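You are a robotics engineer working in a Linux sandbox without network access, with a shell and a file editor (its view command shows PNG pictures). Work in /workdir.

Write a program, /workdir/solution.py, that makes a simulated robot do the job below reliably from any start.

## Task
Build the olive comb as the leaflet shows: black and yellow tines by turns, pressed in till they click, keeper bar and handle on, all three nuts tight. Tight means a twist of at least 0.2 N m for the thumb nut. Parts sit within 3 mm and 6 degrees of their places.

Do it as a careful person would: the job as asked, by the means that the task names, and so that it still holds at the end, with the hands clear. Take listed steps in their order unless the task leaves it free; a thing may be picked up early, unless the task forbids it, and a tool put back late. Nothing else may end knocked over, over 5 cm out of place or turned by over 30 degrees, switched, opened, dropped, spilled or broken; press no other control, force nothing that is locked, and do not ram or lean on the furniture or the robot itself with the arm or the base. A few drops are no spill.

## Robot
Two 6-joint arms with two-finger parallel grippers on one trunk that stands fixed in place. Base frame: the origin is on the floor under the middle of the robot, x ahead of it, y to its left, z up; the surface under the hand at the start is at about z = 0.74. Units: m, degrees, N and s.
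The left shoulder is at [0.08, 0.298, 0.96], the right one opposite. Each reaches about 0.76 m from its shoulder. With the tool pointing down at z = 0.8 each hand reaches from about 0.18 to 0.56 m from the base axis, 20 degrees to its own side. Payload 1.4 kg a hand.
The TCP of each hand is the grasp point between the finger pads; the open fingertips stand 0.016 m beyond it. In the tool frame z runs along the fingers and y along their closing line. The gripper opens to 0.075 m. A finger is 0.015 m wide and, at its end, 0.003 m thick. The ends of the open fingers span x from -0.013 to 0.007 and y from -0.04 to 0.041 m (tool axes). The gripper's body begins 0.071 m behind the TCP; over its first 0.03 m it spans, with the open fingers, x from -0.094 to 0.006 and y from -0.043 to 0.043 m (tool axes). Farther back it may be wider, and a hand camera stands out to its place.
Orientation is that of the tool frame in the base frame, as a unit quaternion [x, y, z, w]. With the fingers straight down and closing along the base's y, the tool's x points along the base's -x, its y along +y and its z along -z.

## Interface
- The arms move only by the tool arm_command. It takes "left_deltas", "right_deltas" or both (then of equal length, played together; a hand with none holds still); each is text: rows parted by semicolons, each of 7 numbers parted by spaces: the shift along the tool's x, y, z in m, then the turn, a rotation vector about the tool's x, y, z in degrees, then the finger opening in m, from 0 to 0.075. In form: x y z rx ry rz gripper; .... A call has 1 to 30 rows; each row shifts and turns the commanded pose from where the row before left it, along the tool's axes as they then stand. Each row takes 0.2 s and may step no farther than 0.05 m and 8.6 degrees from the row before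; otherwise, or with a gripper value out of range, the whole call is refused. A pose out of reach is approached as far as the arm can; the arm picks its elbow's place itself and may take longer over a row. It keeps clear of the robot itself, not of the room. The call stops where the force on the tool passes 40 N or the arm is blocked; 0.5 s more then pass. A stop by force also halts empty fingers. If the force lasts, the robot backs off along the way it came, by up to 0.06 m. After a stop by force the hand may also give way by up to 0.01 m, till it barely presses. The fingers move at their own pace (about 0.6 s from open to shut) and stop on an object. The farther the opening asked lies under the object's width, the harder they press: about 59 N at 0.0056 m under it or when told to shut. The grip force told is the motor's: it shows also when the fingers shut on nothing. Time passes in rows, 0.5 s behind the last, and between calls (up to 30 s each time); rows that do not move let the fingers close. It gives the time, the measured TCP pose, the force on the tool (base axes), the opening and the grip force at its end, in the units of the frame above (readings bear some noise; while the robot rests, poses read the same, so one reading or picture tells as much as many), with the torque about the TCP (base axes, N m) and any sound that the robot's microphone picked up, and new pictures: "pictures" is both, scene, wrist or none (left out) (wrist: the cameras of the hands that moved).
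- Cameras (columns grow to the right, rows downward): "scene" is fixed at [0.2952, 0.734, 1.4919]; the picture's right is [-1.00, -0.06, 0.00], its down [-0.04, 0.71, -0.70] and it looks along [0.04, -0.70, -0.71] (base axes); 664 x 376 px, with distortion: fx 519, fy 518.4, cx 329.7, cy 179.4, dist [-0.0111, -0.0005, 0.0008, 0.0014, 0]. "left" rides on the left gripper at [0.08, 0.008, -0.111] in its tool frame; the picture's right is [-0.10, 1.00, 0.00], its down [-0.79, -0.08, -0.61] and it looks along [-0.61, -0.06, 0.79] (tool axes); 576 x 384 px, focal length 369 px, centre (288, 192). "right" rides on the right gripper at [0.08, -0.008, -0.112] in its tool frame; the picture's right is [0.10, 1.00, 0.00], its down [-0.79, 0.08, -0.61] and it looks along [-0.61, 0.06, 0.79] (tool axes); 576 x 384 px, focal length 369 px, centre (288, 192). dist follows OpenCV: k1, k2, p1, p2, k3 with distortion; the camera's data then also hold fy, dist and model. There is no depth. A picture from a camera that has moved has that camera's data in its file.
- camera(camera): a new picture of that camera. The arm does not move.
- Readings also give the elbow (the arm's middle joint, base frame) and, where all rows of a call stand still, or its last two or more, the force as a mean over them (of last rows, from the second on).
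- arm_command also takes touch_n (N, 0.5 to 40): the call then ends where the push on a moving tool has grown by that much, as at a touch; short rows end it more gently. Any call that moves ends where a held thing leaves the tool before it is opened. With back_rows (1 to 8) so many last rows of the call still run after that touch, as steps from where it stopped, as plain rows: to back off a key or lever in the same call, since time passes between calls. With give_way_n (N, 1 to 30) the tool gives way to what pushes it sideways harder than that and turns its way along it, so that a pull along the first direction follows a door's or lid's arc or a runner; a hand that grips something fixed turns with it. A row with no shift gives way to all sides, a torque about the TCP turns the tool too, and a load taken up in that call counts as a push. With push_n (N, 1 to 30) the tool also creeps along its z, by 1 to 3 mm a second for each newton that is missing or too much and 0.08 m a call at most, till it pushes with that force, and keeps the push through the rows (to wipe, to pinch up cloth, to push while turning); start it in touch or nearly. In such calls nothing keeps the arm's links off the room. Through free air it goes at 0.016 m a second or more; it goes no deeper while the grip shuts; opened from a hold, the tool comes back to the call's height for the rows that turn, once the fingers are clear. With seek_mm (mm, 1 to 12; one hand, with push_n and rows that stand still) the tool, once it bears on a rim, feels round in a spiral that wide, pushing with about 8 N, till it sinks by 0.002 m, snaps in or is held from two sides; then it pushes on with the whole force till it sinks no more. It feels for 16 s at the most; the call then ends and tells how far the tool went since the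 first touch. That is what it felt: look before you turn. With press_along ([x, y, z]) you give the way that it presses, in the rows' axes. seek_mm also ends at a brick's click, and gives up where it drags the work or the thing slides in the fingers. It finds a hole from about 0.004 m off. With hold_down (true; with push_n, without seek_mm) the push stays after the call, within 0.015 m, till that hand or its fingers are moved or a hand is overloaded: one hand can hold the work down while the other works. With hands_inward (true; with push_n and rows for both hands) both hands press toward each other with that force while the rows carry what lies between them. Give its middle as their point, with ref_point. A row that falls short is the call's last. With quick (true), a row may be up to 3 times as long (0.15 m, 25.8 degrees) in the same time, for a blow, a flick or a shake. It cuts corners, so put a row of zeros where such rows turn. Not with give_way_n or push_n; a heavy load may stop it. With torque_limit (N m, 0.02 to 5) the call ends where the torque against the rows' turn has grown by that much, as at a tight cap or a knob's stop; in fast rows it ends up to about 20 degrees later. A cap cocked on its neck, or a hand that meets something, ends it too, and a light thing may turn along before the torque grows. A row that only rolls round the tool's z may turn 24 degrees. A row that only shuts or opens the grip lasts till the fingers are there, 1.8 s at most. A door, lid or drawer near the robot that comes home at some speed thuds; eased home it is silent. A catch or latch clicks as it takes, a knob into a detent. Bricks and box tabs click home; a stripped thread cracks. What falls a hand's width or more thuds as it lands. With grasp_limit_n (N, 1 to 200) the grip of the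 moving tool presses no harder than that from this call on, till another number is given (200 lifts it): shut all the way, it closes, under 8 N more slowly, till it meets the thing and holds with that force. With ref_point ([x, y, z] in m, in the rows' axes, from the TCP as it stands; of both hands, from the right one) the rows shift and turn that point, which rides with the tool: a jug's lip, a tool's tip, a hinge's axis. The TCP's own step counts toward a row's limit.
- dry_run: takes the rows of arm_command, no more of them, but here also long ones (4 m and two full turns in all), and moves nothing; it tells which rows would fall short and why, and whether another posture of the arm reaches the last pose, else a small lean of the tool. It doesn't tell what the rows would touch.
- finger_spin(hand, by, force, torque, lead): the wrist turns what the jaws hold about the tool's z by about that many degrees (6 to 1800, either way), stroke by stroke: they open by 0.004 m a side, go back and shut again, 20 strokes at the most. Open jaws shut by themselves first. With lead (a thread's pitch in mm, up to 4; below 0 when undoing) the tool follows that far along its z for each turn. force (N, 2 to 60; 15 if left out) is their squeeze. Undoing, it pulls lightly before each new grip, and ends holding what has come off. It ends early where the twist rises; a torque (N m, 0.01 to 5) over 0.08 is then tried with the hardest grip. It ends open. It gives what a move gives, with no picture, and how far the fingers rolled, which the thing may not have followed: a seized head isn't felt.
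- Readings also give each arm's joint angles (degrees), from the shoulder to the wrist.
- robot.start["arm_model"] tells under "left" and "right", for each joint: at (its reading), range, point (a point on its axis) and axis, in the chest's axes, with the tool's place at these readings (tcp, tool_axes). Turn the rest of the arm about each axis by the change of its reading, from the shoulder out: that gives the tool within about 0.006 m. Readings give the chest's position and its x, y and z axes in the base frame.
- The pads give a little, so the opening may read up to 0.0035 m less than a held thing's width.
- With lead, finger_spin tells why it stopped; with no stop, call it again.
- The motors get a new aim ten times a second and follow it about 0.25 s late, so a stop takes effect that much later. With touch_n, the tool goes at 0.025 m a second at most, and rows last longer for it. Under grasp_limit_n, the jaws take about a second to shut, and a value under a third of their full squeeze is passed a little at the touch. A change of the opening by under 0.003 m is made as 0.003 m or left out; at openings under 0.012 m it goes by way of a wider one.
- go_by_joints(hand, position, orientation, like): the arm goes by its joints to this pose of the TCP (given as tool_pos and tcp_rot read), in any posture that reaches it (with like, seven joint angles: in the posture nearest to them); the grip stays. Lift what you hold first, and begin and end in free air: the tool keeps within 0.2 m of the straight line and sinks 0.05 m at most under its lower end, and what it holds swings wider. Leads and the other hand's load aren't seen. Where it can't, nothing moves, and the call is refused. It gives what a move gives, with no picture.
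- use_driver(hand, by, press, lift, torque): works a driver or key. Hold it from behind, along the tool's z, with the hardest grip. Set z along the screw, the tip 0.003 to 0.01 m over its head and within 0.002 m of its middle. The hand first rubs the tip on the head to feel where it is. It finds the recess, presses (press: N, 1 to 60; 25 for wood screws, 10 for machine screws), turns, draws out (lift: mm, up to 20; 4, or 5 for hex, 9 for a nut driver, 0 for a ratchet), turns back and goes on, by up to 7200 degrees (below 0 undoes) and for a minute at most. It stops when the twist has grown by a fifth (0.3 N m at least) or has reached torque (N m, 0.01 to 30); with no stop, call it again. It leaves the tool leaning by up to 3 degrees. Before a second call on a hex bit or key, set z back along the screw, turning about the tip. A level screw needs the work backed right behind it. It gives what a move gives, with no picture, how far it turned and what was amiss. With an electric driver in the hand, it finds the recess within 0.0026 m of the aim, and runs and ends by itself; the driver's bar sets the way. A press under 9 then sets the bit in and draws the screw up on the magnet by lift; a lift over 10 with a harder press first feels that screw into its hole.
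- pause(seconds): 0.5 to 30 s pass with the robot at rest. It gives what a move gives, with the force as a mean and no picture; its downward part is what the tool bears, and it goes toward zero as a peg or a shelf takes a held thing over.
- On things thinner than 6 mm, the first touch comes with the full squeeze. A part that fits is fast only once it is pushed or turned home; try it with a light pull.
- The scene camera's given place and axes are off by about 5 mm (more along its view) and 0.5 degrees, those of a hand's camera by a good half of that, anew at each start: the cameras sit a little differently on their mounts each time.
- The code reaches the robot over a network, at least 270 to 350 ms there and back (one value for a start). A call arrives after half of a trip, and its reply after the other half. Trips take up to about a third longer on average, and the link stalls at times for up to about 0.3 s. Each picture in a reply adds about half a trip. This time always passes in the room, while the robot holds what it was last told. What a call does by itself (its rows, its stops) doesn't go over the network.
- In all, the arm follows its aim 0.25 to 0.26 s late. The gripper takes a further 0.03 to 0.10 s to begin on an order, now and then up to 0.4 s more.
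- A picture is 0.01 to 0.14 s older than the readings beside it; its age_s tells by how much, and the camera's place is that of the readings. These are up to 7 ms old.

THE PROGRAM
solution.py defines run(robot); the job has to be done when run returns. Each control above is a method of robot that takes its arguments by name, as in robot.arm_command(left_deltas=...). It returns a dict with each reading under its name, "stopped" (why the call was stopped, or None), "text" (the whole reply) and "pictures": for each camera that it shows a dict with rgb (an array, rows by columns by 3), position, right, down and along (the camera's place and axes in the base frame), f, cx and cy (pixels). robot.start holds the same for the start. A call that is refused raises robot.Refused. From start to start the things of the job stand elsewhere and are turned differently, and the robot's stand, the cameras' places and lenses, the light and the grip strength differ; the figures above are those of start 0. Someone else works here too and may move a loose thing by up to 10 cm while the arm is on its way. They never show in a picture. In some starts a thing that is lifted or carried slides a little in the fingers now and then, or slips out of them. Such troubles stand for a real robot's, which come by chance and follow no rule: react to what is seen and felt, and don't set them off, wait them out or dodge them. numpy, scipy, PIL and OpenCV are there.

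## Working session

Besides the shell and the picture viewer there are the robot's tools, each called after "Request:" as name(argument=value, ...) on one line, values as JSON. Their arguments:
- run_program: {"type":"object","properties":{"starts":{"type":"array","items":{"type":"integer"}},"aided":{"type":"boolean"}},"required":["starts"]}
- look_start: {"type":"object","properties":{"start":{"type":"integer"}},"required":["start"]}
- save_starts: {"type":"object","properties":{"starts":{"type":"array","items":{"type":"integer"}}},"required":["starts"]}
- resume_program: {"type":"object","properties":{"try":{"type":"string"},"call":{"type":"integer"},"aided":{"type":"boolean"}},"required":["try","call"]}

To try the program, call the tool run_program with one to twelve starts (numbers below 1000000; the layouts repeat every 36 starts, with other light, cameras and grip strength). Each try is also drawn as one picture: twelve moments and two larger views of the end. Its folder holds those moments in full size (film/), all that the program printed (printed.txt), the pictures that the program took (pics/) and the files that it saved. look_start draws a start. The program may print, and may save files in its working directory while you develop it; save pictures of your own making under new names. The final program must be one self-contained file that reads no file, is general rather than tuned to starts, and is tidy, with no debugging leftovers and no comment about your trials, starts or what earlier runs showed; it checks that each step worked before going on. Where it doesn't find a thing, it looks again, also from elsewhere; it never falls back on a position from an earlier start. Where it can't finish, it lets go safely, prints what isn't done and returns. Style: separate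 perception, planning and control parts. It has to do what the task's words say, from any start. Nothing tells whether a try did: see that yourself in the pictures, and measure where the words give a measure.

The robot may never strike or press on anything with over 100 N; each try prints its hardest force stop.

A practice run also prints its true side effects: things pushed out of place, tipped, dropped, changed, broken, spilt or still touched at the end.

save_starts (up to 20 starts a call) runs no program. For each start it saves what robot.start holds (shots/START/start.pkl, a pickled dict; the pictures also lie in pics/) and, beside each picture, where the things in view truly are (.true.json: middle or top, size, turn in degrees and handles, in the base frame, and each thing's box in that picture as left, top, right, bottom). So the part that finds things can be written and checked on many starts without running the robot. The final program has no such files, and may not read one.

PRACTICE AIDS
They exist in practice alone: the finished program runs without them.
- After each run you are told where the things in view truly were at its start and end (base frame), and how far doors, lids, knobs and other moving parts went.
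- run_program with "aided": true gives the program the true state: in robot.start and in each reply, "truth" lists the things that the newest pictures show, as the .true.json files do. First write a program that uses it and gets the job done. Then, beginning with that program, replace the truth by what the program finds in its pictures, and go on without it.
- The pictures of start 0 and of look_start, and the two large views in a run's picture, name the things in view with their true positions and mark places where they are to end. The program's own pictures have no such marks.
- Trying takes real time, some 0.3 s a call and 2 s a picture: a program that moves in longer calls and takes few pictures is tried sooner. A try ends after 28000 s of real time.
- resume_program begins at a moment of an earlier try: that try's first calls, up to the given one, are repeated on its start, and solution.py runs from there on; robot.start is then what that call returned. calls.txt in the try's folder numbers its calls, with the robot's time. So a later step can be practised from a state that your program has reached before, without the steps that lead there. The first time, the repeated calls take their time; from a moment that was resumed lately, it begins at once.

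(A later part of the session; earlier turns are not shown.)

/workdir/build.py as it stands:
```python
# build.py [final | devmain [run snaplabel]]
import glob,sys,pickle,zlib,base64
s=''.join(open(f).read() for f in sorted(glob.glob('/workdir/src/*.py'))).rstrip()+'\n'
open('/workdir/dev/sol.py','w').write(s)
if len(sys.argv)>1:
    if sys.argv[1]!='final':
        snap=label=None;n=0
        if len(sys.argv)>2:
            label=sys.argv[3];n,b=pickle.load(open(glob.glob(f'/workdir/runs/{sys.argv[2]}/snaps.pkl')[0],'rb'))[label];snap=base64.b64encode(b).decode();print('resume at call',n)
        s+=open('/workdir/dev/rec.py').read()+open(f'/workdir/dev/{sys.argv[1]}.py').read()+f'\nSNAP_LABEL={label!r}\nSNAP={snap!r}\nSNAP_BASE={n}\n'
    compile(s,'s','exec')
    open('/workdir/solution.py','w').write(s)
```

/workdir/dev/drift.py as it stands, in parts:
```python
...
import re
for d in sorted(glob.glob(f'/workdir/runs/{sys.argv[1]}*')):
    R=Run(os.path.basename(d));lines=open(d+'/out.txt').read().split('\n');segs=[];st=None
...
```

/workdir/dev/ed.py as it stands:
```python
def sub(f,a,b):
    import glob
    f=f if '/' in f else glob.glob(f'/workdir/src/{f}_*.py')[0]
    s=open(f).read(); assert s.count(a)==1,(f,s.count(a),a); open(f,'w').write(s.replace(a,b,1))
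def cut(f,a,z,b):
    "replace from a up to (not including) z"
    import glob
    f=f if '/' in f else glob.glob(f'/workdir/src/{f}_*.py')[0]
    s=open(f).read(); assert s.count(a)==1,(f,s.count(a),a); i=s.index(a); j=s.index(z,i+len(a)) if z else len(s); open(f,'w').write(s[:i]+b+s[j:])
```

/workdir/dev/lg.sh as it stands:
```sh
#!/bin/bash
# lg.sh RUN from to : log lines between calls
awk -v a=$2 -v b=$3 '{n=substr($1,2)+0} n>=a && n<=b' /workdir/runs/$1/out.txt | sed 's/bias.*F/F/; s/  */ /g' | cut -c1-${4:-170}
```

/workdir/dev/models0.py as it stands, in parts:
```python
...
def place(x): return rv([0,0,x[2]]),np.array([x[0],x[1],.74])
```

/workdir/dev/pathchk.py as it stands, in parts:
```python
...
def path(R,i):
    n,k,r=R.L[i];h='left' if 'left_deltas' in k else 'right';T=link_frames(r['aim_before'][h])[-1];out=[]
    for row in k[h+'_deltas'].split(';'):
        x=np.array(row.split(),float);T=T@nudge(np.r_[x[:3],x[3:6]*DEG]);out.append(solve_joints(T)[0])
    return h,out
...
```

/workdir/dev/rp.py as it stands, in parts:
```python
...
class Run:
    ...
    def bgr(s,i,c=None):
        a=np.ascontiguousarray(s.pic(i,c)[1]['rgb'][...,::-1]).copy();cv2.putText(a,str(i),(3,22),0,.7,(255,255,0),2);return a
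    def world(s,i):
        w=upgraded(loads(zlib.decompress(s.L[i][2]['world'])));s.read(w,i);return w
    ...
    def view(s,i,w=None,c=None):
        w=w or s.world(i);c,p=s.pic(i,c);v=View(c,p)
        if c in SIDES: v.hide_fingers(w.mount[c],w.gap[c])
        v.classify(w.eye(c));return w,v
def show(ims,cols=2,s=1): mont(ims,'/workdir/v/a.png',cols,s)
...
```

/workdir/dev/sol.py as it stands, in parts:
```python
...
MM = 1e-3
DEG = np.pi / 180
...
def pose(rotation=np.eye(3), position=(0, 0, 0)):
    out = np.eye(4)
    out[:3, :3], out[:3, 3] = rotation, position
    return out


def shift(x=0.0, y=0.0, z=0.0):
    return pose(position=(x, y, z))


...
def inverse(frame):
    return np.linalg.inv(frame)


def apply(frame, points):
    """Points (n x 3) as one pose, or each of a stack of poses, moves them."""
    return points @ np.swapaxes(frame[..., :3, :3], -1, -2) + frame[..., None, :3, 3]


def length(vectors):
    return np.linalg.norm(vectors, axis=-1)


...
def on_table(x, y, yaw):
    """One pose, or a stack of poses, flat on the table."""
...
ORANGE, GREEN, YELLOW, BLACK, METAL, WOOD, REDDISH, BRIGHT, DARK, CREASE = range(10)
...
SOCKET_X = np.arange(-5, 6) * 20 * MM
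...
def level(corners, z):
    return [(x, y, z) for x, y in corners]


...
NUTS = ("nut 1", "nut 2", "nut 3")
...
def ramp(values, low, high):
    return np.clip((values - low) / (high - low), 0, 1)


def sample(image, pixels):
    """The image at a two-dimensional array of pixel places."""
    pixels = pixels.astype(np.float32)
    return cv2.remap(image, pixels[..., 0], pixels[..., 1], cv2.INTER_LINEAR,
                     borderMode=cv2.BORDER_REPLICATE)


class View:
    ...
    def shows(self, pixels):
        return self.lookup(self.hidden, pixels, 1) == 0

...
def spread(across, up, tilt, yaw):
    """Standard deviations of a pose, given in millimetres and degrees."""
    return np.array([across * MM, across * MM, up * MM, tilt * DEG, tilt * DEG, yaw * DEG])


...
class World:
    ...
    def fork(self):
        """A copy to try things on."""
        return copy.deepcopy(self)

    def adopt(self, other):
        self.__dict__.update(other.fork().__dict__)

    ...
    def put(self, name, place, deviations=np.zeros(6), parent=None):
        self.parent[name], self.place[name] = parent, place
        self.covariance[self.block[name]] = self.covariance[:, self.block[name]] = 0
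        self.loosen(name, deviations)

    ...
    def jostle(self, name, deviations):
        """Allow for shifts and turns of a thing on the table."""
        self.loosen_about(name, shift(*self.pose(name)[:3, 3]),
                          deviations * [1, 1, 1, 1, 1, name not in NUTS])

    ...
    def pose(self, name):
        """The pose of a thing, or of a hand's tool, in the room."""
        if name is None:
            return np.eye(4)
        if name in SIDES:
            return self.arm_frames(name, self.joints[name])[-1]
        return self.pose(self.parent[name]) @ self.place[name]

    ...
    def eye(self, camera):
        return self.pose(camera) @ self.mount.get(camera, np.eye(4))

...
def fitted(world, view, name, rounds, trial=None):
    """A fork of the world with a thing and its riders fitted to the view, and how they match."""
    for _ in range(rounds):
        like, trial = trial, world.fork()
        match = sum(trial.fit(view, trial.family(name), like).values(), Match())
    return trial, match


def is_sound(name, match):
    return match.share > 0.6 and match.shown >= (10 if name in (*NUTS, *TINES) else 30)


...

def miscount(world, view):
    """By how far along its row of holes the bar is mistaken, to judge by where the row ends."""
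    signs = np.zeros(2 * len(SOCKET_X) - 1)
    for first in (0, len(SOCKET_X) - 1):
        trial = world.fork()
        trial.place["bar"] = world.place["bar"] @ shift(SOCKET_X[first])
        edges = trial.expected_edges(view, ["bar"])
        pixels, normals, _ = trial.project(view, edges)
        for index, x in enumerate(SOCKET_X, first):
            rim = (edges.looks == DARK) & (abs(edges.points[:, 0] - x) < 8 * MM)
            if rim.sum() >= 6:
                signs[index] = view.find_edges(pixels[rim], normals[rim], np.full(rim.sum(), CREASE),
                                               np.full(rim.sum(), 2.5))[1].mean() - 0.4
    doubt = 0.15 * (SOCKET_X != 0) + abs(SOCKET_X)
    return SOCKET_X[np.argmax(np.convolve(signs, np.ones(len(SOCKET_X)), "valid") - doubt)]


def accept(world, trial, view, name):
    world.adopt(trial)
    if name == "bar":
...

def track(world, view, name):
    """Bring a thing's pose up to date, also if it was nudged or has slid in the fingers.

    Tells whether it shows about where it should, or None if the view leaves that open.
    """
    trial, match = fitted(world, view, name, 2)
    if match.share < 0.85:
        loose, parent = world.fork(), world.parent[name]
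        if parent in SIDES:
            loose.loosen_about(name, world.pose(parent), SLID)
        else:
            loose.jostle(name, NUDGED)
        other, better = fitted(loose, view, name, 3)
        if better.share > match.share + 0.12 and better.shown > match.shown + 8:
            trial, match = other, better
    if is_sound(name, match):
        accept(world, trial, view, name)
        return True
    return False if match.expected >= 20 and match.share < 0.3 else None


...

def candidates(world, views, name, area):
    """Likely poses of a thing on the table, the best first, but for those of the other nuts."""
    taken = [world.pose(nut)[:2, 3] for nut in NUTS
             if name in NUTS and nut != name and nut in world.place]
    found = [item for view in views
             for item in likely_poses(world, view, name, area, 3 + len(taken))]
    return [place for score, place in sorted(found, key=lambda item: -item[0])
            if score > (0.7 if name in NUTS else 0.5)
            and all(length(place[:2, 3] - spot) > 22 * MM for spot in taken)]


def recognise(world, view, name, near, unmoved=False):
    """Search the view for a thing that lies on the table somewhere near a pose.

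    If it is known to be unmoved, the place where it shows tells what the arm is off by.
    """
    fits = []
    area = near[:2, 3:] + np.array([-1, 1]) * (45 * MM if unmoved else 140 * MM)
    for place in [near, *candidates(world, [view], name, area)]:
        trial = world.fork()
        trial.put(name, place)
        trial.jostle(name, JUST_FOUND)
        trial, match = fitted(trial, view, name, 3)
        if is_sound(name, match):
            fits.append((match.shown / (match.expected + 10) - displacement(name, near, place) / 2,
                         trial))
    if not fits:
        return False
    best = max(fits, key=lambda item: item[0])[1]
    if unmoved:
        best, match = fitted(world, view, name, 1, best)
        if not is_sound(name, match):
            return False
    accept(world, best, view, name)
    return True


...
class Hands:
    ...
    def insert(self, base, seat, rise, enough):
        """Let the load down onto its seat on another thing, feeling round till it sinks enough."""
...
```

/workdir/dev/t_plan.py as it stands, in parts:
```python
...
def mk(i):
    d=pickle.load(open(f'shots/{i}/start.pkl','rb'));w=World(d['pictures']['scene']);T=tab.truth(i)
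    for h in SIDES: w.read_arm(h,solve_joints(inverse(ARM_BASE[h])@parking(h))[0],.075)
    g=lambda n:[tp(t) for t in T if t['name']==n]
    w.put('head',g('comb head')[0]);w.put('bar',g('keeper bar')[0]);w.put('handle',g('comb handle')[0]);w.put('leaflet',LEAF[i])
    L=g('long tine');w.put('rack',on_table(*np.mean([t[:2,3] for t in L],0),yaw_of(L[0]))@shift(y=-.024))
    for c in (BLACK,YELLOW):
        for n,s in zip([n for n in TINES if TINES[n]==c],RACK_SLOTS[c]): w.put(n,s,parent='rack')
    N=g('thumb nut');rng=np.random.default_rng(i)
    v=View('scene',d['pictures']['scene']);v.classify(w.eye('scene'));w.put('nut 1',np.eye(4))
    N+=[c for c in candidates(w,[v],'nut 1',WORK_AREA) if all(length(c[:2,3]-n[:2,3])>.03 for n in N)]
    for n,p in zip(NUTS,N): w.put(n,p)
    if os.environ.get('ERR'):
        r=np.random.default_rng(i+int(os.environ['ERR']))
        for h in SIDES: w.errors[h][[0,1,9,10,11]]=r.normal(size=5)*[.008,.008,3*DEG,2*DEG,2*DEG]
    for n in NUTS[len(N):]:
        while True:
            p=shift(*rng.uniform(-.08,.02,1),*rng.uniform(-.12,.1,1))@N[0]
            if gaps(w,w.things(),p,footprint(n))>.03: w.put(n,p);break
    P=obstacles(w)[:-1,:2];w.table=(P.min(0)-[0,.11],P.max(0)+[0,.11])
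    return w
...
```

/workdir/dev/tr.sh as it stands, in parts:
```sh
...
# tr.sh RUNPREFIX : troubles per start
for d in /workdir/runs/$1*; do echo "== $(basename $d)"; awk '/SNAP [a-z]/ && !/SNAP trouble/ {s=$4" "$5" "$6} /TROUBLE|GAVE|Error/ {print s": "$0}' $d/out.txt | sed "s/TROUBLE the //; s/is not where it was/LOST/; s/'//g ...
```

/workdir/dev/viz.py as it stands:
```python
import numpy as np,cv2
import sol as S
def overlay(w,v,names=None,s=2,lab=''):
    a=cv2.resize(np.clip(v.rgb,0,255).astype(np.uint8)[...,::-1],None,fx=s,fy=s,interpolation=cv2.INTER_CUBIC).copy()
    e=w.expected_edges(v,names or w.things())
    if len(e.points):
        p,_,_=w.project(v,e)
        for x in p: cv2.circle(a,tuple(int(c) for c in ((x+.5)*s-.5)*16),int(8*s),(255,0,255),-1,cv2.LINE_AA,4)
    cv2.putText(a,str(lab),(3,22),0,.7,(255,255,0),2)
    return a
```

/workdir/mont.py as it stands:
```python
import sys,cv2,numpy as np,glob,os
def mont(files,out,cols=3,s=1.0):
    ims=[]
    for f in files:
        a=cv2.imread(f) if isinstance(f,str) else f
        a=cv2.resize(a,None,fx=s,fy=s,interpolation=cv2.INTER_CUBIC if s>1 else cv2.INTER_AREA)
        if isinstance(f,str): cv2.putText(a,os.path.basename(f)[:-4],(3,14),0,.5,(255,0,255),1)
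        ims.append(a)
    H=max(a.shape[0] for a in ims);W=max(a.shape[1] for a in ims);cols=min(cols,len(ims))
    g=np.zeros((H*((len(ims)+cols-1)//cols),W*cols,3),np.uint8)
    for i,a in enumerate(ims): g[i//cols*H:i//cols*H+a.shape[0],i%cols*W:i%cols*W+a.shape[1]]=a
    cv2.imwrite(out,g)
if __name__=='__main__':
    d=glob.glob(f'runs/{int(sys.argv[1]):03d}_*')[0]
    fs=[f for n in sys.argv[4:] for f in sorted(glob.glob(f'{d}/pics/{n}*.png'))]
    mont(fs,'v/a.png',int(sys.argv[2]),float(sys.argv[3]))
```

View /workdir/v/a.png

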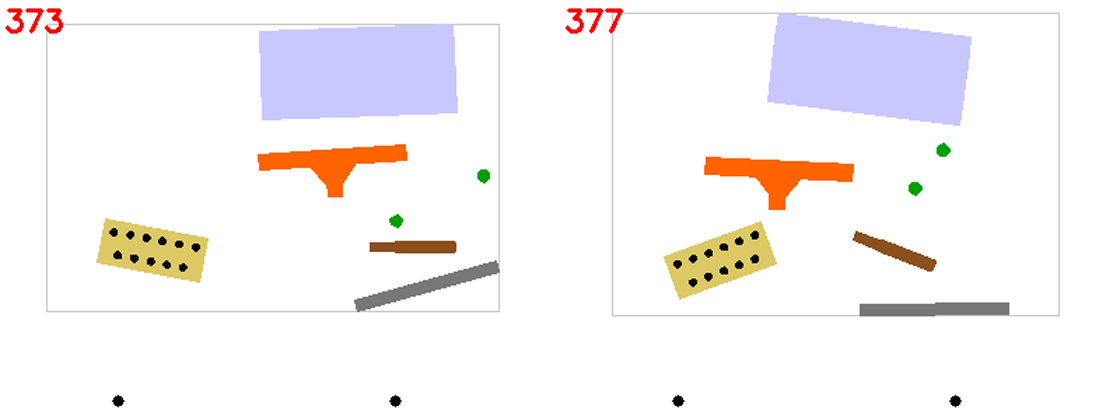

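```bash
cd /workdir && sh dev/lg.sh 038_start373 5 30 140 | grep -v travel; sh dev/lg.sh 038_start377 5 30 140 | grep -v travel;  sh dev/lg.sh 038_start377 256 345 150 | grep -v -E "stretch|SNAP|glide" | cut -c1-140
```

```text
[7 13] > find head (v v) right
[9 18] recognise right head True 484/565 485/566 484/565 264/556 [ 5. -18.3 -0. ] [0. 0. 1.8] arm [-3.3 -3.3 -0.8]
[11 24] track right head True 402/441 [ 2.6 1.3 -0. ] [ 0. -0. -0.7] arm [ 1.3 -0.8 -0.9]
[13 29] track right head True 429/504 [ 0.9 -0. -0. ] [-0. 0. -0.2] arm [ 0.6 -0.1 -0.9]
[17 37] > find nut 1 (v v v) right
[19 41] recognise right nut 1 True 33/33 32/33 [ 540.8 -494.7 740. ] [ 0. -0. 0.] arm [ 1.6 1.4 -0.1]
[19 41] > find nut 2 (v v v) right
[21 43] recognise right nut 2 True 19/19 [ 543.1 -493.6 740. ] [ 0. -0. -0.] arm [ 1.3 1.1 -0.1]
[21 43] > find nut 3 (v v v) right
[23 46] recognise right nut 3 True 31/32 31/32 31/31 [ 445.8 -303.1 740. ] [ 0. -0. 0.] arm [1.1 0.7 0. ]
[23 46] > find handle (v v v) right
[25 51] recognise right handle True 101/110 101/110 56/103 101/110 [ 390.2 -338.2 740. ] [-0. 0. 0.1] arm [ 0.7 0.3 -0.6]
[25 51] > find bar (v v v) right
[27 57] recognise right bar True 59/290 280/280 280/280 219/294 [ 304.6 -368.5 740. ] [ -0. 0. 105.6] arm [-0.8 0.2 -1.1]
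[30 64] > find rack (v v) left
[7 13] > find head (v v) right
[9 20] recognise right head True 117/472 425/496 425/494 166/431 [-13.8 -14.4 -0. ] [0. 0. 1.6] arm [-8.3 -7.4 -8. ]
[13 30] > find nut 1 (v v v) right
[15 33] recognise right nut 1 True 31/31 31/31 20/21 [ 599.8 -273.5 740. ] [0. 0. 0.] arm [-0.5 0. -0.1]
[15 33] > find nut 2 (v v v) right
[17 36] recognise right nut 2 True 31/31 31/31 [ 518.2 -212.1 740. ] [-0. 0. -0.] arm [-0.5 -0.3 0.2]
[17 36] > find nut 3 (v v v) right
[19 39] recognise right nut 3 True 22/22 [ 520.3 -213.4 740. ] [-0. 0. -0.] arm [ 1.7 -0.2 0.2]
[19 39] > find handle (v v v) right
[21 44] recognise right handle False 31/55 16/20 25/39 [0. 0. 0.] [0. 0. 0.] arm [0. 0. 0.]
[25 54] recognise right handle True 86/90 86/90 86/90 49/53 [ 386.9 -166.2 740. ] [ -0. -0. -18.9] arm [ 1.2 -0.5 0.2]
[25 54] > find bar (v v v) right
[256 643] PLAN (1 ((bar (0.397 -0.375 160)) (head (0.487 -0.005 -100)))) cpu 83.82
[256 643] > move bar (0.397 -0.375 160)
[256 643] > review right [ 0.4 -0.38 0.74]
[258 681] travel l [ 200. 500. 1000.] lean 0 miss [ 0.1 -0.7 0.6] F [1.7, 1.6, 0.1] gap 19.0
[259 684] travel r [ 359. -370. 936.] lean 0 miss [-1.6 2. 0.2] F [-0.4, -1.9, 1.8] gap 18.1
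[260 684] track right bar None 0/0 0/0 [0. 0. 0.] [ 0. 0. -0.] arm [0. 0. 0.]
[260 684] track right handle True 31/31 [-0.1 0.5 -0. ] [-0. 0. 0.] arm [-0.4 0.2 -0.1]
[260 684] track right nut 1 True 12/13 [-0.2 0.7 -0. ] [ 0. -0. 0.] arm [0.2 0.3 0.2]
[260 684] track right nut 2 True 23/23 [-0.4 0.8 0. ] [0. 0. 0.] arm [0.3 0.4 0.1]
[260 684] track right nut 3 True 23/23 [-0.2 0.3 -0. ] [0. 0. 0.] arm [0.1 0.1 0. ]
[260 684] > take bar (1 2 0)
[261 691] travel r [ 261. -262. 828.] lean 6 miss [ 0.9 0.9 -0.2] F [-0.6, -0.6, 0.3] gap 18.1
[262 691] track right bar True 213/213 [ 1.9 -1. -0. ] [-0. 0. 0.1] arm [-2.3 1. 0.4]
[263 694] travel r [ 262. -253. 793.] lean 6 miss [ 1. -0.6 0.6] F [0.8, -0.2, 0.9] gap 40.1
[264 694] track right bar True 295/295 [ 0.1 -0.1 -0. ] [ 0. 0. -0.] arm [-0.2 0.1 -0.1]
[265 697] travel r [ 262. -253. 758.] lean 6 miss [-0.9 0.5 0.3] F [1.0, -0.8, 1.1] gap 40.1
[266 697] track right bar True 290/291 [-0.2 0. -0. ] [0. 0. 0.] arm [0. 0.2 0.4]
[268 700] > set_down (0.397 -0.375 160)
[270 709] travel r [ 395. -374. 762.] lean 6 miss [-2. 0. -4.9] F [1.3, -0.2, -1.9] gap 23.8
[271 710] > let_go None (0.397 -0.375 160)
[272 712] > find_again bar right
[273 716] travel r [ 349. -369. 964.] lean 0 miss [-0.7 0.4 1.4] F [0.7, 0.4, -1.4] gap 32.8
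[274 716] recognise right bar True 194/197 194/197 195/196 196/197 [ 1.3 -0.5 -0. ] [-0. -0. -0.1] arm [-0. 0.1 0.2]
[274 716] > move head (0.487 -0.005 -100)
[274 716] > review left [ 0.49 -0.01 0.74]
[275 720] travel r [ 200. -500. 1000.] lean 0 miss [ 2. -1.7 2.5] F [1.8, -0.9, 1.4] gap 32.8
[276 725] travel l [426. 43. 924.] lean 12 miss [ 1.7 1.5 -4.4] F [-7.2, 5.6, -2.3] gap 19.0
[277 725] track left bar True 69/72 [0.4 0.2 0. ] [ 0. -0. -0.] arm [ 0.5 0.4 -0.1]
[277 725] track left handle True 59/65 [ 0.1 -0. -0. ] [ 0. 0. -0.1] arm [ 0. 0. -0.]
[277 725] track left nut 1 None 0/0 0/0 [0. 0. 0.] [ 0. -0. 0.] arm [0. 0. 0.]
[277 725] track left nut 2 True 21/21 [-0.3 -0.1 0. ] [-0. 0. -0.] arm [-0.1 0.2 0. ]
[277 725] track left nut 3 True 21/21 [-0.2 -0.1 0. ] [-0. 0. -0.] arm [-0. 0.1 0. ]
[277 725] > take head (0 4 0)
[278 730] travel l [444. 94. 820.] lean 30 miss [-0. -2.9 3.6] F [-0.9, 0.4, 0.4] gap 19.0
[279 730] track left head True 696/780 [-0.1 -0.8 -0. ] [ 0. -0. 0.3] arm [0.1 0.1 0.3]
[280 734] travel l [478. 93. 793.] lean 30 miss [-0.3 0.9 -0.7] F [1.2, -1.3, 1.1] gap 48.0
[281 734] track left head True 686/799 [-0.1 0. -0. ] [ 0. 0. -0.] arm [-0.1 -0.1 0.1]
[282 738] travel l [478. 93. 759.] lean 30 miss [ 0. 0.6 -0.1] F [0.7, -0.2, 4.2] gap 48.0
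[283 739] > set_down (0.487 -0.005 -100)
[284 743] travel l [410. 9. 764.] lean 30 miss [-2.7 3.5 -3.5] F [-2.6, 1.0, 0.5] gap 31.8
[285 744] > let_go None (0.487 -0.005 -100)
[286 746] > find_again head left
[287 750] travel l [413. 53. 949.] lean 12 miss [ 2.2 -3.9 -1.1] F [-3.6, 2.4, -1.6] gap 40.7
[288 750] recognise left head True 585/676 584/677 498/652 388/637 [ 0.3 -0.4 -0. ] [-0. -0. -0.5] arm [-0. 0.1 0.3]
[288 750] > take bar (1 4 1)
[289 758] travel l [ 200. 500. 1000.] lean 0 miss [-0.6 -2.8 1. ] F [2.2, 1.8, 1.0] gap 40.7
[290 762] travel r [ 363. -362. 823.] lean 24 miss [-2.5 -0.8 0.6] F [-0.2, -0.2, 1.0] gap 32.8
[291 762] track right bar True 255/256 [-0. 0.6 0. ] [-0. -0. 0.] arm [-0.6 0.5 -0.6]
[292 765] travel r [ 390. -372. 793.] lean 24 miss [-1.8 1.6 -2. ] F [-4.8, 0.9, 1.7] gap 39.8
[293 765] track right bar True 293/295 [-59.8 0.1 0. ] [-0. -0. -0.] arm [0.2 0.4 0.1]
[293 765] TROUBLE the bar is not where it was ['fit', 'take', 'reach_for', 'glance']
[293 765] > find_again bar
[294 769] travel r [ 403. -388. 964.] lean 0 miss [-1. 0.1 -0. ] F [-10.0, 3.5, -4.8] gap 39.8
[295 769] recognise right bar True 138/198 [60.9 -0.2 -0. ] [-0. -0. -0.1] arm [0. 0. 0.]
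[295 769] PLAN (1 ()) cpu 76.50
[295 769] > take bar (1 4 1)
[296 804] travel r [ 362. -362. 823.] lean 24 miss [ 2.6 -1. 2.3] F [-1.0, -0.6, 1.7] gap 39.8
[297 804] track right bar True 252/254 [-60.5 -0. 0. ] [-0. 0. 0.1] arm [-1. 0. -1.4]
[297 804] TROUBLE the bar is not where it was ['fit', 'take', 'reach_for', 'make_sure', 'glance']
[297 804] > find_again bar
[298 808] travel r [ 403. -388. 964.] lean 0 miss [ 1.3 0.6 -2. ] F [-8.7, 2.5, -4.2] gap 39.8
[299 808] recognise right bar True 138/198 [61.4 -0.2 -0. ] [-0. -0. -0.] arm [0. 0. 0.1]
[299 808] PLAN (1 ()) cpu 80.10
[299 808] > take bar (1 4 1)
[300 842] travel r [ 361. -361. 823.] lean 24 miss [ 0.6 -1. 1.9] F [-0.4, 0.0, 1.5] gap 39.8
[301 842] track right bar True 250/252 [-0.5 0.4 0. ] [-0. -0. 0.] arm [-0.7 0.1 -0.3]
[302 845] travel r [ 389. -372. 793.] lean 24 miss [-1.7 1.5 -0.3] F [-3.8, 1.9, 1.4] gap 39.8
[303 845] track right bar True 292/295 [-59.9 0.5 0. ] [-0. -0. -0.] arm [-0.1 0.5 -0.1]
[303 845] TROUBLE the bar is not where it was ['fit', 'take', 'reach_for', 'glance']
[303 845] > find_again bar
[304 849] travel r [ 402. -388. 964.] lean 0 miss [ 1.3 -1.4 -1.9] F [-9.3, 2.3, -2.7] gap 39.8
[305 849] recognise right bar True 138/199 [60.8 -0.1 -0. ] [-0. -0. -0.] arm [0. 0. 0.]
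[305 849] PLAN (1 ()) cpu 76.20
[305 849] > take bar (1 4 1)
[306 884] travel r [ 361. -362. 823.] lean 24 miss [1.5 0.2 1.3] F [0.7, -1.0, 0.0] gap 39.8
[307 884] track right bar True 252/254 [-0.6 0. 0. ] [-0. -0. 0.1] arm [-0.5 0. -0.3]
[308 886] travel r [ 388. -372. 793.] lean 24 miss [-1.1 -0. -0.5] F [-3.1, 1.7, 0.3] gap 39.8
[309 886] track right bar True 293/295 [0.1 0.2 0. ] [ 0. -0. -0.] arm [-0. 0.3 0. ]
[310 890] travel r [ 388. -372. 759.] lean 24 miss [ 1.1 -0.4 0.1] F [-0.9, -0.1, 1.0] gap 39.8
[311 890] track right bar True 356/369 [-0. -0.1 -0. ] [0. 0. 0.] arm [-0.1 -0.2 0.2]
[315 896] > insert head (0.000 0.000 0) 0.0840 0.0090
[316 898] TEXT stopped in row 6 (right hand): the held thing left the tool; the commanded pose is now the measured one 
[316 898] TROUBLE the bar is not where it was ['fit', 'insert', 'travel', 'follow', 'play', 'mind_load']
[316 898] > find_again bar
[317 902] travel r [ 343. -368. 964.] lean 0 miss [-0.7 0.2 -0.2] F [3.2, -0.1, 0.3] gap 0.0
[318 902] recognise right bar True 140/144 [-6.5 1.8 -0. ] [ 0. 0. -19.8] arm [ 0.2 -0.1 0. ]
[318 902] PLAN (1 ()) cpu 75.69
[318 902] > take bar (1 4 0)
[319 936] travel r [ 353. -360. 823.] lean 24 miss [ 0.9 -0.9 2.4] F [0.5, -0.6, 0.8] gap 0.0
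[320 936] track right bar True 155/155 [ 0.5 -0.2 0. ] [ 0. 0. -0.] arm [-0.4 0.2 -0.4]
[321 938] travel r [ 380. -370. 793.] lean 24 miss [-1.4 0.5 -1.2] F [-0.8, 1.1, 0.6] gap 40.0
[322 938] track right bar True 293/295 [60. -0.1 -0. ] [0. 0. 0.] arm [0. 0.2 0.1]
[322 938] TROUBLE the bar is not where it was ['fit', 'take', 'reach_for', 'glance']
[322 938] > find_again bar
[323 943] travel r [ 394. -386. 964.] lean 0 miss [ 1.7 -0.8 -1.3] F [-4.6, 0.9, -2.2] gap 40.0
[324 943] recognise right bar True 139/199 [-59.8 0.4 -0. ] [ 0. 0. -0.1] arm [-0. 0. 0.]
[324 943] PLAN (1 ()) cpu 87.05
[324 943] > take bar (1 4 0)
[325 978] travel r [ 354. -360. 823.] lean 24 miss [-0.9 -0.3 0.4] F [0.8, 0.6, 1.5] gap 40.0
[326 978] track right bar True 254/255 [-0.1 -0.3 -0. ] [0. 0. 0.] arm [-0.1 0.1 0. ]
[327 980] travel r [ 380. -370. 793.] lean 24 miss [-0.9 1.2 -1.4] F [-6.0, 2.5, 3.0] gap 40.0
[328 980] track right bar True 294/295 [60. -0.3 0. ] [ 0. 0. -0.] arm [-0.1 0.4 -0.3]
[328 980] TROUBLE the bar is not where it was ['fit', 'take', 'reach_for', 'glance']
[328 980] > find_again bar
[329 984] travel r [ 394. -386. 964.] lean 0 miss [ 0.1 -1.3 0.4] F [-2.1, 1.3, -0.9] gap 40.0
[330 984] recognise right bar True 138/197 [-60.1 0.2 -0. ] [ 0. 0. -0.] arm [-0. 0. 0.]
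[330 984] PLAN (1 ()) cpu 78.49
[330 984] > take bar (1 4 0)
[331 1019] travel r [ 353. -361. 823.] lean 24 miss [0.6 0.4 1.2] F [0.8, 0.0, 0.5] gap 40.0
[332 1019] track right bar True 252/253 [-0.1 -0.3 0. ] [ 0. 0. -0.] arm [-0. 0.1 -0. ]
[333 1021] travel r [ 380. -371. 793.] lean 24 miss [-0.2 0.9 -0.4] F [-2.2, 1.5, 0.1] gap 40.0
[334 1021] track right bar True 294/295 [60.2 -0.1 0. ] [ 0. -0. 0.] arm [-0.2 0.1 -0.3]
[334 1021] TROUBLE the bar is not where it was ['fit', 'take', 'reach_for', 'glance']
[334 1021] > find_again bar
[335 1026] travel r [ 394. -386. 964.] lean 0 miss [ 0.6 -1.4 -1.7] F [-3.0, 1.6, -1.0] gap 40.0
[336 1026] recognise right bar True 138/199 [-59.9 0.5 0. ] [ 0. 0. -0.] arm [-0. -0. -0.]
[336 1026] PLAN (1 ()) cpu 78.20
[336 1026] > take bar (1 4 0)
[337 1060] travel r [ 353. -361. 823.] lean 24 miss [ 0.4 -1.1 1. ] F [-0.3, 0.0, 0.7] gap 40.0
[338 1060] track right bar True 253/254 [59.8 -0.5 0. ] [ 0. 0. -0.] arm [-0. 0.2 -0.1]
[338 1060] TROUBLE the bar is not where it was ['fit', 'take', 'reach_for', 'make_sure', 'glance']
[338 1060] > find_again bar
[339 1064] travel r [ 393. -386. 964.] lean 0 miss [ 1. 0.8 -0.4] F [-8.9, 2.9, -4.4] gap 40.0
[340 1064] recognise right bar True 140/198 [-60.6 0.4 0. ] [ 0. 0. -0.1] arm [0. 0. 0.]
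[340 1064] PLAN (1 ()) cpu 89.40
[340 1064] > take bar (1 4 0)
[341 1099] travel r [ 353. -360. 823.] lean 24 miss [-0.6 -1.2 0.7] F [-1.4, -0.2, 1.2] gap 40.0
[342 1099] track right bar True 253/255 [ 0.2 -0.4 0. ] [0. 0. 0.] arm [-0.2 0.2 -0.1]
[343 1101] travel r [ 379. -371. 793.] lean 24 miss [-0.9 1.2 0.1] F [-2.3, 1.3, 1.0] gap 40.0
[344 1101] track right bar True 292/294 [ 0. -0.2 0. ] [-0. -0. 0.] arm [-0.1 0.2 -0.3]
[345 1105] travel r [ 379. -371. 759.] lean 24 miss [0.7 0.2 0.1] F [0.5, 1.3, 2.0] gap 40.0
```

```bash
cd /workdir && export OMP_NUM_THREADS=1 && cat > /tmp/a.py <<'EOF'
import sys; sys.path.insert(0,'dev')
from rp import *
ims=[]
for run,calls in (('038_start377',(293,295,297)),('038_start379',(257,266)),('038_start373',(254,)),('038_start376',(259,)),('038_start367',(280,))):
    R=Run(run)
    for i in calls: ims.append(R.bgr(i))
show(ims,3,.75)
EOF
python3 /tmp/a.py; for a in "379 257" "379 266" "373 254" "376 259" "367 280"; do set -- $a; sh dev/lg.sh 038_start$1 $2 $(($2+2)) | grep -E "track|recog"; done
```

```text
[257 662] track left bar True 302/304 [-60. -0. 0.] [ 0. -0. 0.] arm [-0.6 -0.3 -0.6]
[266 695] track right bar True 303/303 [59.9 -0. -0. ] [-0. -0. -0.] arm [0. 0. 0.]
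[268 700] recognise right bar True 188/248 206/206 206/208 185/249 [-60.2 0.4 -0. ] [ 0. 0. -0.] arm [-0. 0.6 -0. ]
[254 669] track left bar True 296/297 [59.9 0.1 0. ] [-0. 0. 0.] arm [-0.4 -0.1 -0.4]
[259 660] track right bar False 0/298 61/298 [-0. 0. 0.] [-0. -0. 0.] arm [0. 0. 0.]
[261 665] recognise right bar True 192/206 157/200 156/199 [45.3 21.9 0. ] [ 0. -0. -0.2] arm [-1.3 -0. -0.2]
[280 703] track right bar True 209/218 [60.5 1.3 0. ] [0. 0. 0.1] arm [-0.3 0.1 -1.3]
[282 707] recognise right bar True 158/159 136/153 134/150 161/162 [-0.6 -0.5 0. ] [ 0. -0. -0.] arm [ 0. 0. -0.1]
```

View /workdir/v/a.png

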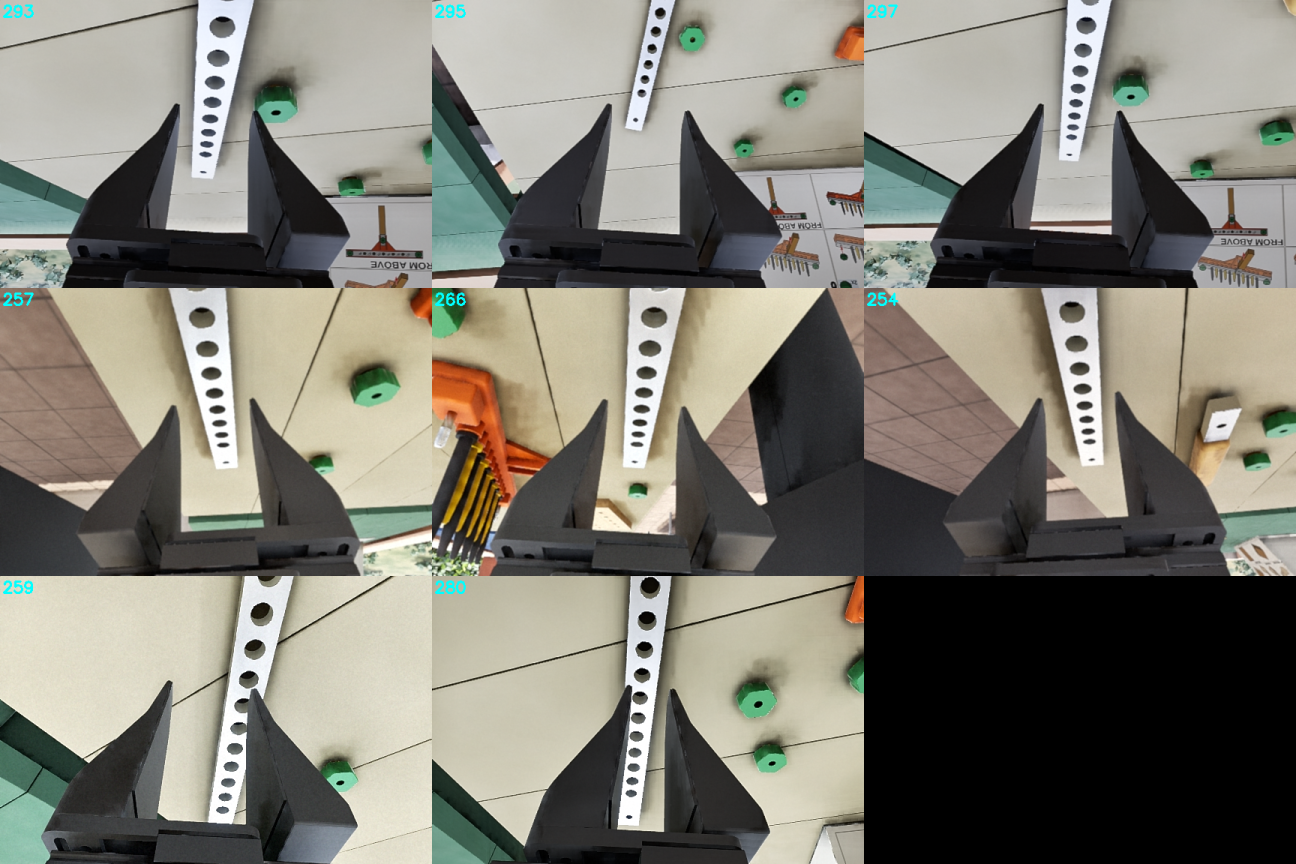

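```bash
cd /workdir && export OMP_NUM_THREADS=1 && cat > dev/t_holes.py <<'EOF'
import sys; sys.path.insert(0,'dev')
from rp import *
def contrasts(world, view):
    xs = np.arange(-10, 11) * 20 * MM
    spots = np.array(level([(0, -3.5), (0, 3.5), (0, -9), (0, 9), (-10, 0), (10, 0)], 12)) * MM
    pixels = view.pixels(apply(inverse(world.eye(view.camera)) @ world.pose("bar") @ np.array([shift(x) for x in xs]), spots))
    dark = sample(view.maps[DARK], pixels)
    return np.where(view.shows(pixels).all(1), dark[:, :2].min(1) - dark[:, 2:].max(1), np.nan)
H,N=[],[]
for d in sorted(glob.glob(f'runs/{sys.argv[1]}*')):
    R=Run(d[5:]); calls=sorted({int(l[1:].split()[0]) for l in open(d+'/out.txt') if ' bar True' in l})
    for i in calls:
        w,v=R.view(i)
        if 'bar' not in w.place: continue
        T=[t for t in R.L[i][2].get('truth') or [] if t['name']=='keeper bar']
        if w.parent['bar'] is None:
            if not T: continue
            w.put('bar',on_table(*T[0]['centre'][:2],T[0]['yaw']*DEG)); w.jostle('bar',spread(5,0,0,2))
        w,m=fitted(w,v,'bar',3)
        c=contrasts(w,v); h=c[5:16]; n=np.r_[c[:5],c[16:]]
        H+=list(h[h==h]);N+=list(n[n==n])
        if (h<.08).any() or (n>.04).any(): print(d[-3:],i,w.parent['bar'],m.shown,m.expected,' '.join('.' if x!=x else '%d'%(100*x) for x in c))
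print(len(H),np.percentile(H,[0,1,5,25,50]),len(N),np.percentile(N,[50,75,95,99,100]))
EOF
python3 dev/t_holes.py 038
```

```text
360 272 None 222 224 0 -1 -11 5 0 . . 66 62 58 53 50 45 . . . . . . . .
360 276 None 370 382 0 -1 -8 8 -1 61 55 73 60 63 54 43 19 -3 . . . . . . .
360 279 right 212 325 . . . . . . . 21 36 48 61 57 55 47 47 49 0 4 -28 -19 -1
360 281 right 230 326 . . . . . . . 22 34 48 60 58 56 52 48 45 0 4 -27 -19 -1
363 260 right 197 235 . . . . . . . . 10 -8 . 20 46 63 . . . . . . .
363 265 right 211 235 . . . . . . . . 9 -8 . 22 49 64 . . . . . . .
364 27 None 245 246 -6 -1 -8 4 . . 56 54 53 52 51 49 50 51 51 . . . . . .
364 45 None 272 273 . . -10 4 0 67 63 54 55 63 51 60 . . . . . . . . .
364 49 None 274 283 . . . . . . . 63 60 65 23 7 57 . . . . . . . .
364 271 right 216 235 . . . . . . . . 32 5 . 48 65 72 . . . . . . .
364 274 right 213 235 . . . . . . . . 5 8 . 46 65 72 . . . . . . .
366 271 None 126 279 . . . . . . . -88 -87 -74 -61 -55 -62 . . . . . . . .
366 277 right 215 236 . . . . . . . . 23 -2 . 45 75 77 . . . . . . .
367 43 None 273 273 . . . . . . . . . 62 45 48 52 53 58 70 0 5 -13 -1 0
367 54 None 197 201 . . . . . . . . 67 66 60 61 64 60 66 64 0 6 -13 -2 0
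367 74 None 59 61 . -5 -12 4 0 58 50 . . . . . . . . . . 5 -12 . .
367 282 None 91 162 . . . . . . . -28 -25 -12 -25 -9 -6 . . . . . . . .
367 286 None 164 309 . . . . . . . . -71 -59 -58 -57 -55 -54 -54 -54 -62 . . . .
367 288 None 139 305 . . . . . . . . -64 -36 -63 -67 -70 -70 . . . . . . .
367 291 right 221 251 . . . . . . . . 11 -2 . 51 72 72 68 . . . . . .
367 293 right 238 251 . . . . . . . . 17 -1 . 49 67 70 76 . . . . . .
370 80 None 62 70 -1 -2 -15 -4 -6 31 . . . . . . . . . 37 -5 4 -6 -1 -50
371 27 None 53 312 . . -10 -12 -11 -13 -12 -12 -12 -13 -11 -12 -14 -11 -12 -13 -12 -13 -17 -1 0
371 47 None 16 120 -4 -1 -9 -9 -10 -8 . . . . . . . . . . . . . . .
371 49 None 19 124 -19 -2 . . -14 -16 . . . . . . . . . . . . . . .
371 51 None 23 148 -41 . . . . -49 -10 . . . . . . . . . . . . . .
371 251 None 158 299 . . . . . -56 -56 -55 -55 -57 -57 -57 -56 . . . . . . . .
371 253 None 133 296 . . . . . . . -68 -69 -70 -65 -47 -61 . . . . . . . .
371 257 right 182 245 . . . . . . . . -9 -13 . 24 46 64 72 . . . . . .
371 260 right 189 245 . . . . . . . . 11 -14 . 20 49 69 72 . . . . . .
372 281 right 213 227 . . . . . . . . 32 7 . 55 74 81 . . . . . . .
372 283 right 218 227 . . . . . . . . 7 6 . 55 71 79 . . . . . . .
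376 54 None 272 288 . . . . . . 63 55 45 29 -5 -7 54 . . . . . . . .
376 62 None 176 192 -6 -11 0 0 51 47 40 46 54 52 51 42 50 . . . . . . . .
376 276 None 257 264 -4 -44 -11 4 -1 54 51 53 51 49 52 52 52 . . . . . . . .
376 284 right 246 337 . . . . . . . 0 18 . 44 60 52 45 57 58 -1 -1 -11 -5 -2
376 286 right 225 337 . . . . . . . 4 12 . 48 57 61 46 59 54 -2 0 -10 -11 -6
377 264 None 294 304 . . . 4 0 73 64 67 63 67 50 44 58 . . . . . . . .
377 266 None 44 217 . . . . . . . . . . . -19 -5 . . . . . . . .
377 274 None 197 197 0 -1 -5 4 0 59 60 59 59 58 58 64 66 . . . . . . . .
377 277 None 63 80 0 0 0 -19 -1 0 42 43 41 46 . . . . . . . . . . .
377 291 None 255 257 -1 0 -12 6 0 62 57 60 57 58 60 56 58 . . . . . . . .
377 293 None 292 295 -1 0 -11 5 0 57 59 57 61 58 59 55 54 . . . . . . . .
377 295 None 152 153 0 -1 0 5 0 45 60 55 61 66 72 . . . . . . . . . .
377 297 None 248 254 0 0 -14 6 0 55 54 62 62 61 60 56 59 . . . . . . . .
377 299 None 151 155 0 -2 1 10 0 60 60 57 62 66 72 . . . . . . . . . .
377 301 None 252 254 -1 0 -13 5 0 56 56 62 59 60 59 56 60 . . . . . . . .
377 303 None 292 294 0 0 -10 5 0 57 55 55 63 58 58 57 53 . . . . . . . .
377 305 None 149 157 0 -1 0 6 0 58 59 56 62 65 . . . . . . . . . . .
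377 307 None 252 254 0 0 -11 6 0 60 58 63 61 59 54 58 57 . . . . . . . .
377 309 None 291 294 -1 0 -12 8 0 60 52 61 60 63 60 58 53 . . . . . . . .
377 311 None 358 369 0 -1 -9 4 0 60 61 58 63 63 66 58 52 33 . . . . . . .
377 320 None 82 155 . . . . . . . . . -56 -58 -58 -55 . . . . . . . .
377 322 None 292 295 0 0 -12 5 0 57 54 61 63 63 59 58 50 . . . . . . . .
377 324 None 152 153 0 -2 -2 7 0 49 60 56 66 69 72 . . . . . . . . . .
377 326 None 253 256 0 0 -11 4 0 60 61 59 61 62 58 56 56 . . . . . . . .
377 328 None 293 295 0 0 -12 5 0 57 56 55 62 58 59 57 46 . . . . . . . .
377 330 None 151 152 0 -2 0 6 0 60 59 59 61 67 73 . . . . . . . . . .
377 332 None 251 253 0 0 -13 4 0 60 60 63 61 58 54 59 51 . . . . . . . .
377 334 None 290 294 0 0 -14 4 0 52 56 57 63 58 61 58 48 . . . . . . . .
377 336 None 152 153 0 -1 -2 6 0 50 57 55 64 66 . . . . . . . . . . .
377 338 None 252 254 -1 0 -12 5 0 57 56 62 61 61 60 56 56 . . . . . . . .
377 340 None 151 153 0 -2 1 8 0 50 60 50 65 69 72 . . . . . . . . . .
377 344 None 291 292 0 0 -15 4 0 54 57 57 63 57 59 57 47 . . . . . . . .
377 346 None 365 369 -8 -1 -11 4 0 62 61 59 65 62 62 61 53 36 . . . . . . .
379 257 None 301 303 . . . . . . . . 47 59 68 72 72 68 69 71 0 6 -11 -1 0
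379 278 right 245 276 . . . . . . . . 7 12 . 58 71 76 78 . . . . . .
1030 [-0.89 -0.65 -0.13  0.51  0.59] 484 [-0.01  0.    0.05  0.08  0.51]
```

```bash
cd /workdir && export OMP_NUM_THREADS=1 && python3 - <<'EOF'
import sys; sys.path.insert(0,'dev')
from ed import *
cut('c','def miscount(world, view):','def track(','''def miscount(world, view):
    """By how far along its row of holes the bar is mistaken, to judge by where the row ends."""
    row = np.array([shift(x) for x in np.linspace(*2 * SOCKET_X[[0, -1]], 2 * len(SOCKET_X) - 1)])
    spots = np.array(level([(0, -3.5), (0, 3.5), (0, -9), (0, 9), (-10, 0), (10, 0)], 12)) * MM
    pixels = view.pixels(apply(inverse(world.eye(view.camera)) @ world.pose("bar") @ row, spots))
    light = sample(view.colour.max(2), pixels) + 0.01
    hole = ramp(light[:, :2].mean(1) / np.median(light[:, 2:], 1), 0.9, 0.6)
    signs = (hole - 0.5) * view.shows(pixels).all(1)
    doubt = 0.15 * (SOCKET_X != 0) + 5 * abs(SOCKET_X)
    return SOCKET_X[np.argmax(np.convolve(signs, np.ones(len(SOCKET_X)), "valid") - doubt)]


def accept(world, trial, view, name):
    world.adopt(trial)
    if name == "bar" and world.parent[name] is None:
        world.place[name] = world.place[name] @ shift(miscount(world, view))


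''')
cut('c','def candidates(world, views, name, area):','def recognise(','''def is_taken(world, name, place):
    """Whether what shows at a place is another nut, which is known already."""
    return name in NUTS and any(length(place[:2, 3] - world.pose(nut)[:2, 3]) < 22 * MM
                                for nut in NUTS if nut != name and nut in world.place)


def candidates(world, views, name, area):
    """Likely poses of a thing on the table, the best first."""
    found = [item for view in views
             for item in likely_poses(world, view, name, area, 5 if name in NUTS else 3)]
    return [place for score, place in sorted(found, key=lambda item: -item[0])
            if score > (0.7 if name in NUTS else 0.5) and not is_taken(world, name, place)]


''')
sub('c','''        if is_sound(name, match):
            fits.append(''','''        if is_sound(name, match) and not is_taken(trial, name, trial.pose(name)):
            fits.append(''')
EOF
python3 build.py; cat > dev/t_holes.py <<'EOF'
import sys; sys.path.insert(0,'dev')
from rp import *
n=0;res={}
for d in sorted(glob.glob(f'runs/{sys.argv[1]}*')):
    R=Run(d[5:]); calls=sorted({int(l[1:].split()[0]) for l in open(d+'/out.txt') if ' bar True' in l})
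    for i in calls:
        w,v=R.view(i)
        T=[t for t in R.L[i][2].get('truth') or [] if t['name']=='keeper bar']
        if w.parent['bar'] or not T: continue
        P=on_table(*T[0]['centre'][:2],T[0]['yaw']*DEG)
        if not recognise(w,v,'bar',P): print('no',d,i); continue
        off=(inverse(w.pose('bar'))@P)[0,3]; out=[]
        for k in (0,-1,1,-3,3):
            t=w.fork(); t.place['bar']=w.place['bar']@shift(k*.02); out.append(k+round(miscount(t,v)/.02))
        res[tuple(out)]=res.get(tuple(out),0)+1
        if abs(off)>.013 or out[0]: print(d[-3:],i,round(off/MM),out)
print(res)
EOF
python3 dev/t_holes.py 038
```

```text
no runs/038_start366 271
367 284 27 [0, -1, 1, -3, 3]
367 288 -51 [0, -1, 0, -3, 0]
no runs/038_start371 47
no runs/038_start371 49
no runs/038_start371 51
371 253 50 [0, 0, 1, 0, 3]
376 54 36 [0, -1, 1, -1, 3]
no runs/038_start376 278
377 266 64 [0, 0, 1, 0, 3]
no runs/038_start377 320
379 255 18 [0, -1, 1, -2, 3]
{(0, 0, 0, 0, 0): 86, (0, 0, 1, 0, 2): 1, (0, -1, 1, -3, 3): 4, (0, -1, 1, -3, 2): 3, (0, -1, 1, -1, 1): 1, (0, -1, 1, -2, 1): 1, (0, -1, 1, -1, 3): 5, (0, -1, 0, -3, 0): 5, (0, -1, 1, -3, 1): 2, (0, -1, 1, -2, 2): 1, (0, 0, 1, 0, 3): 2, (0, -1, 1, -2, 3): 4, (0, 0, 1, 0, 1): 1}
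```

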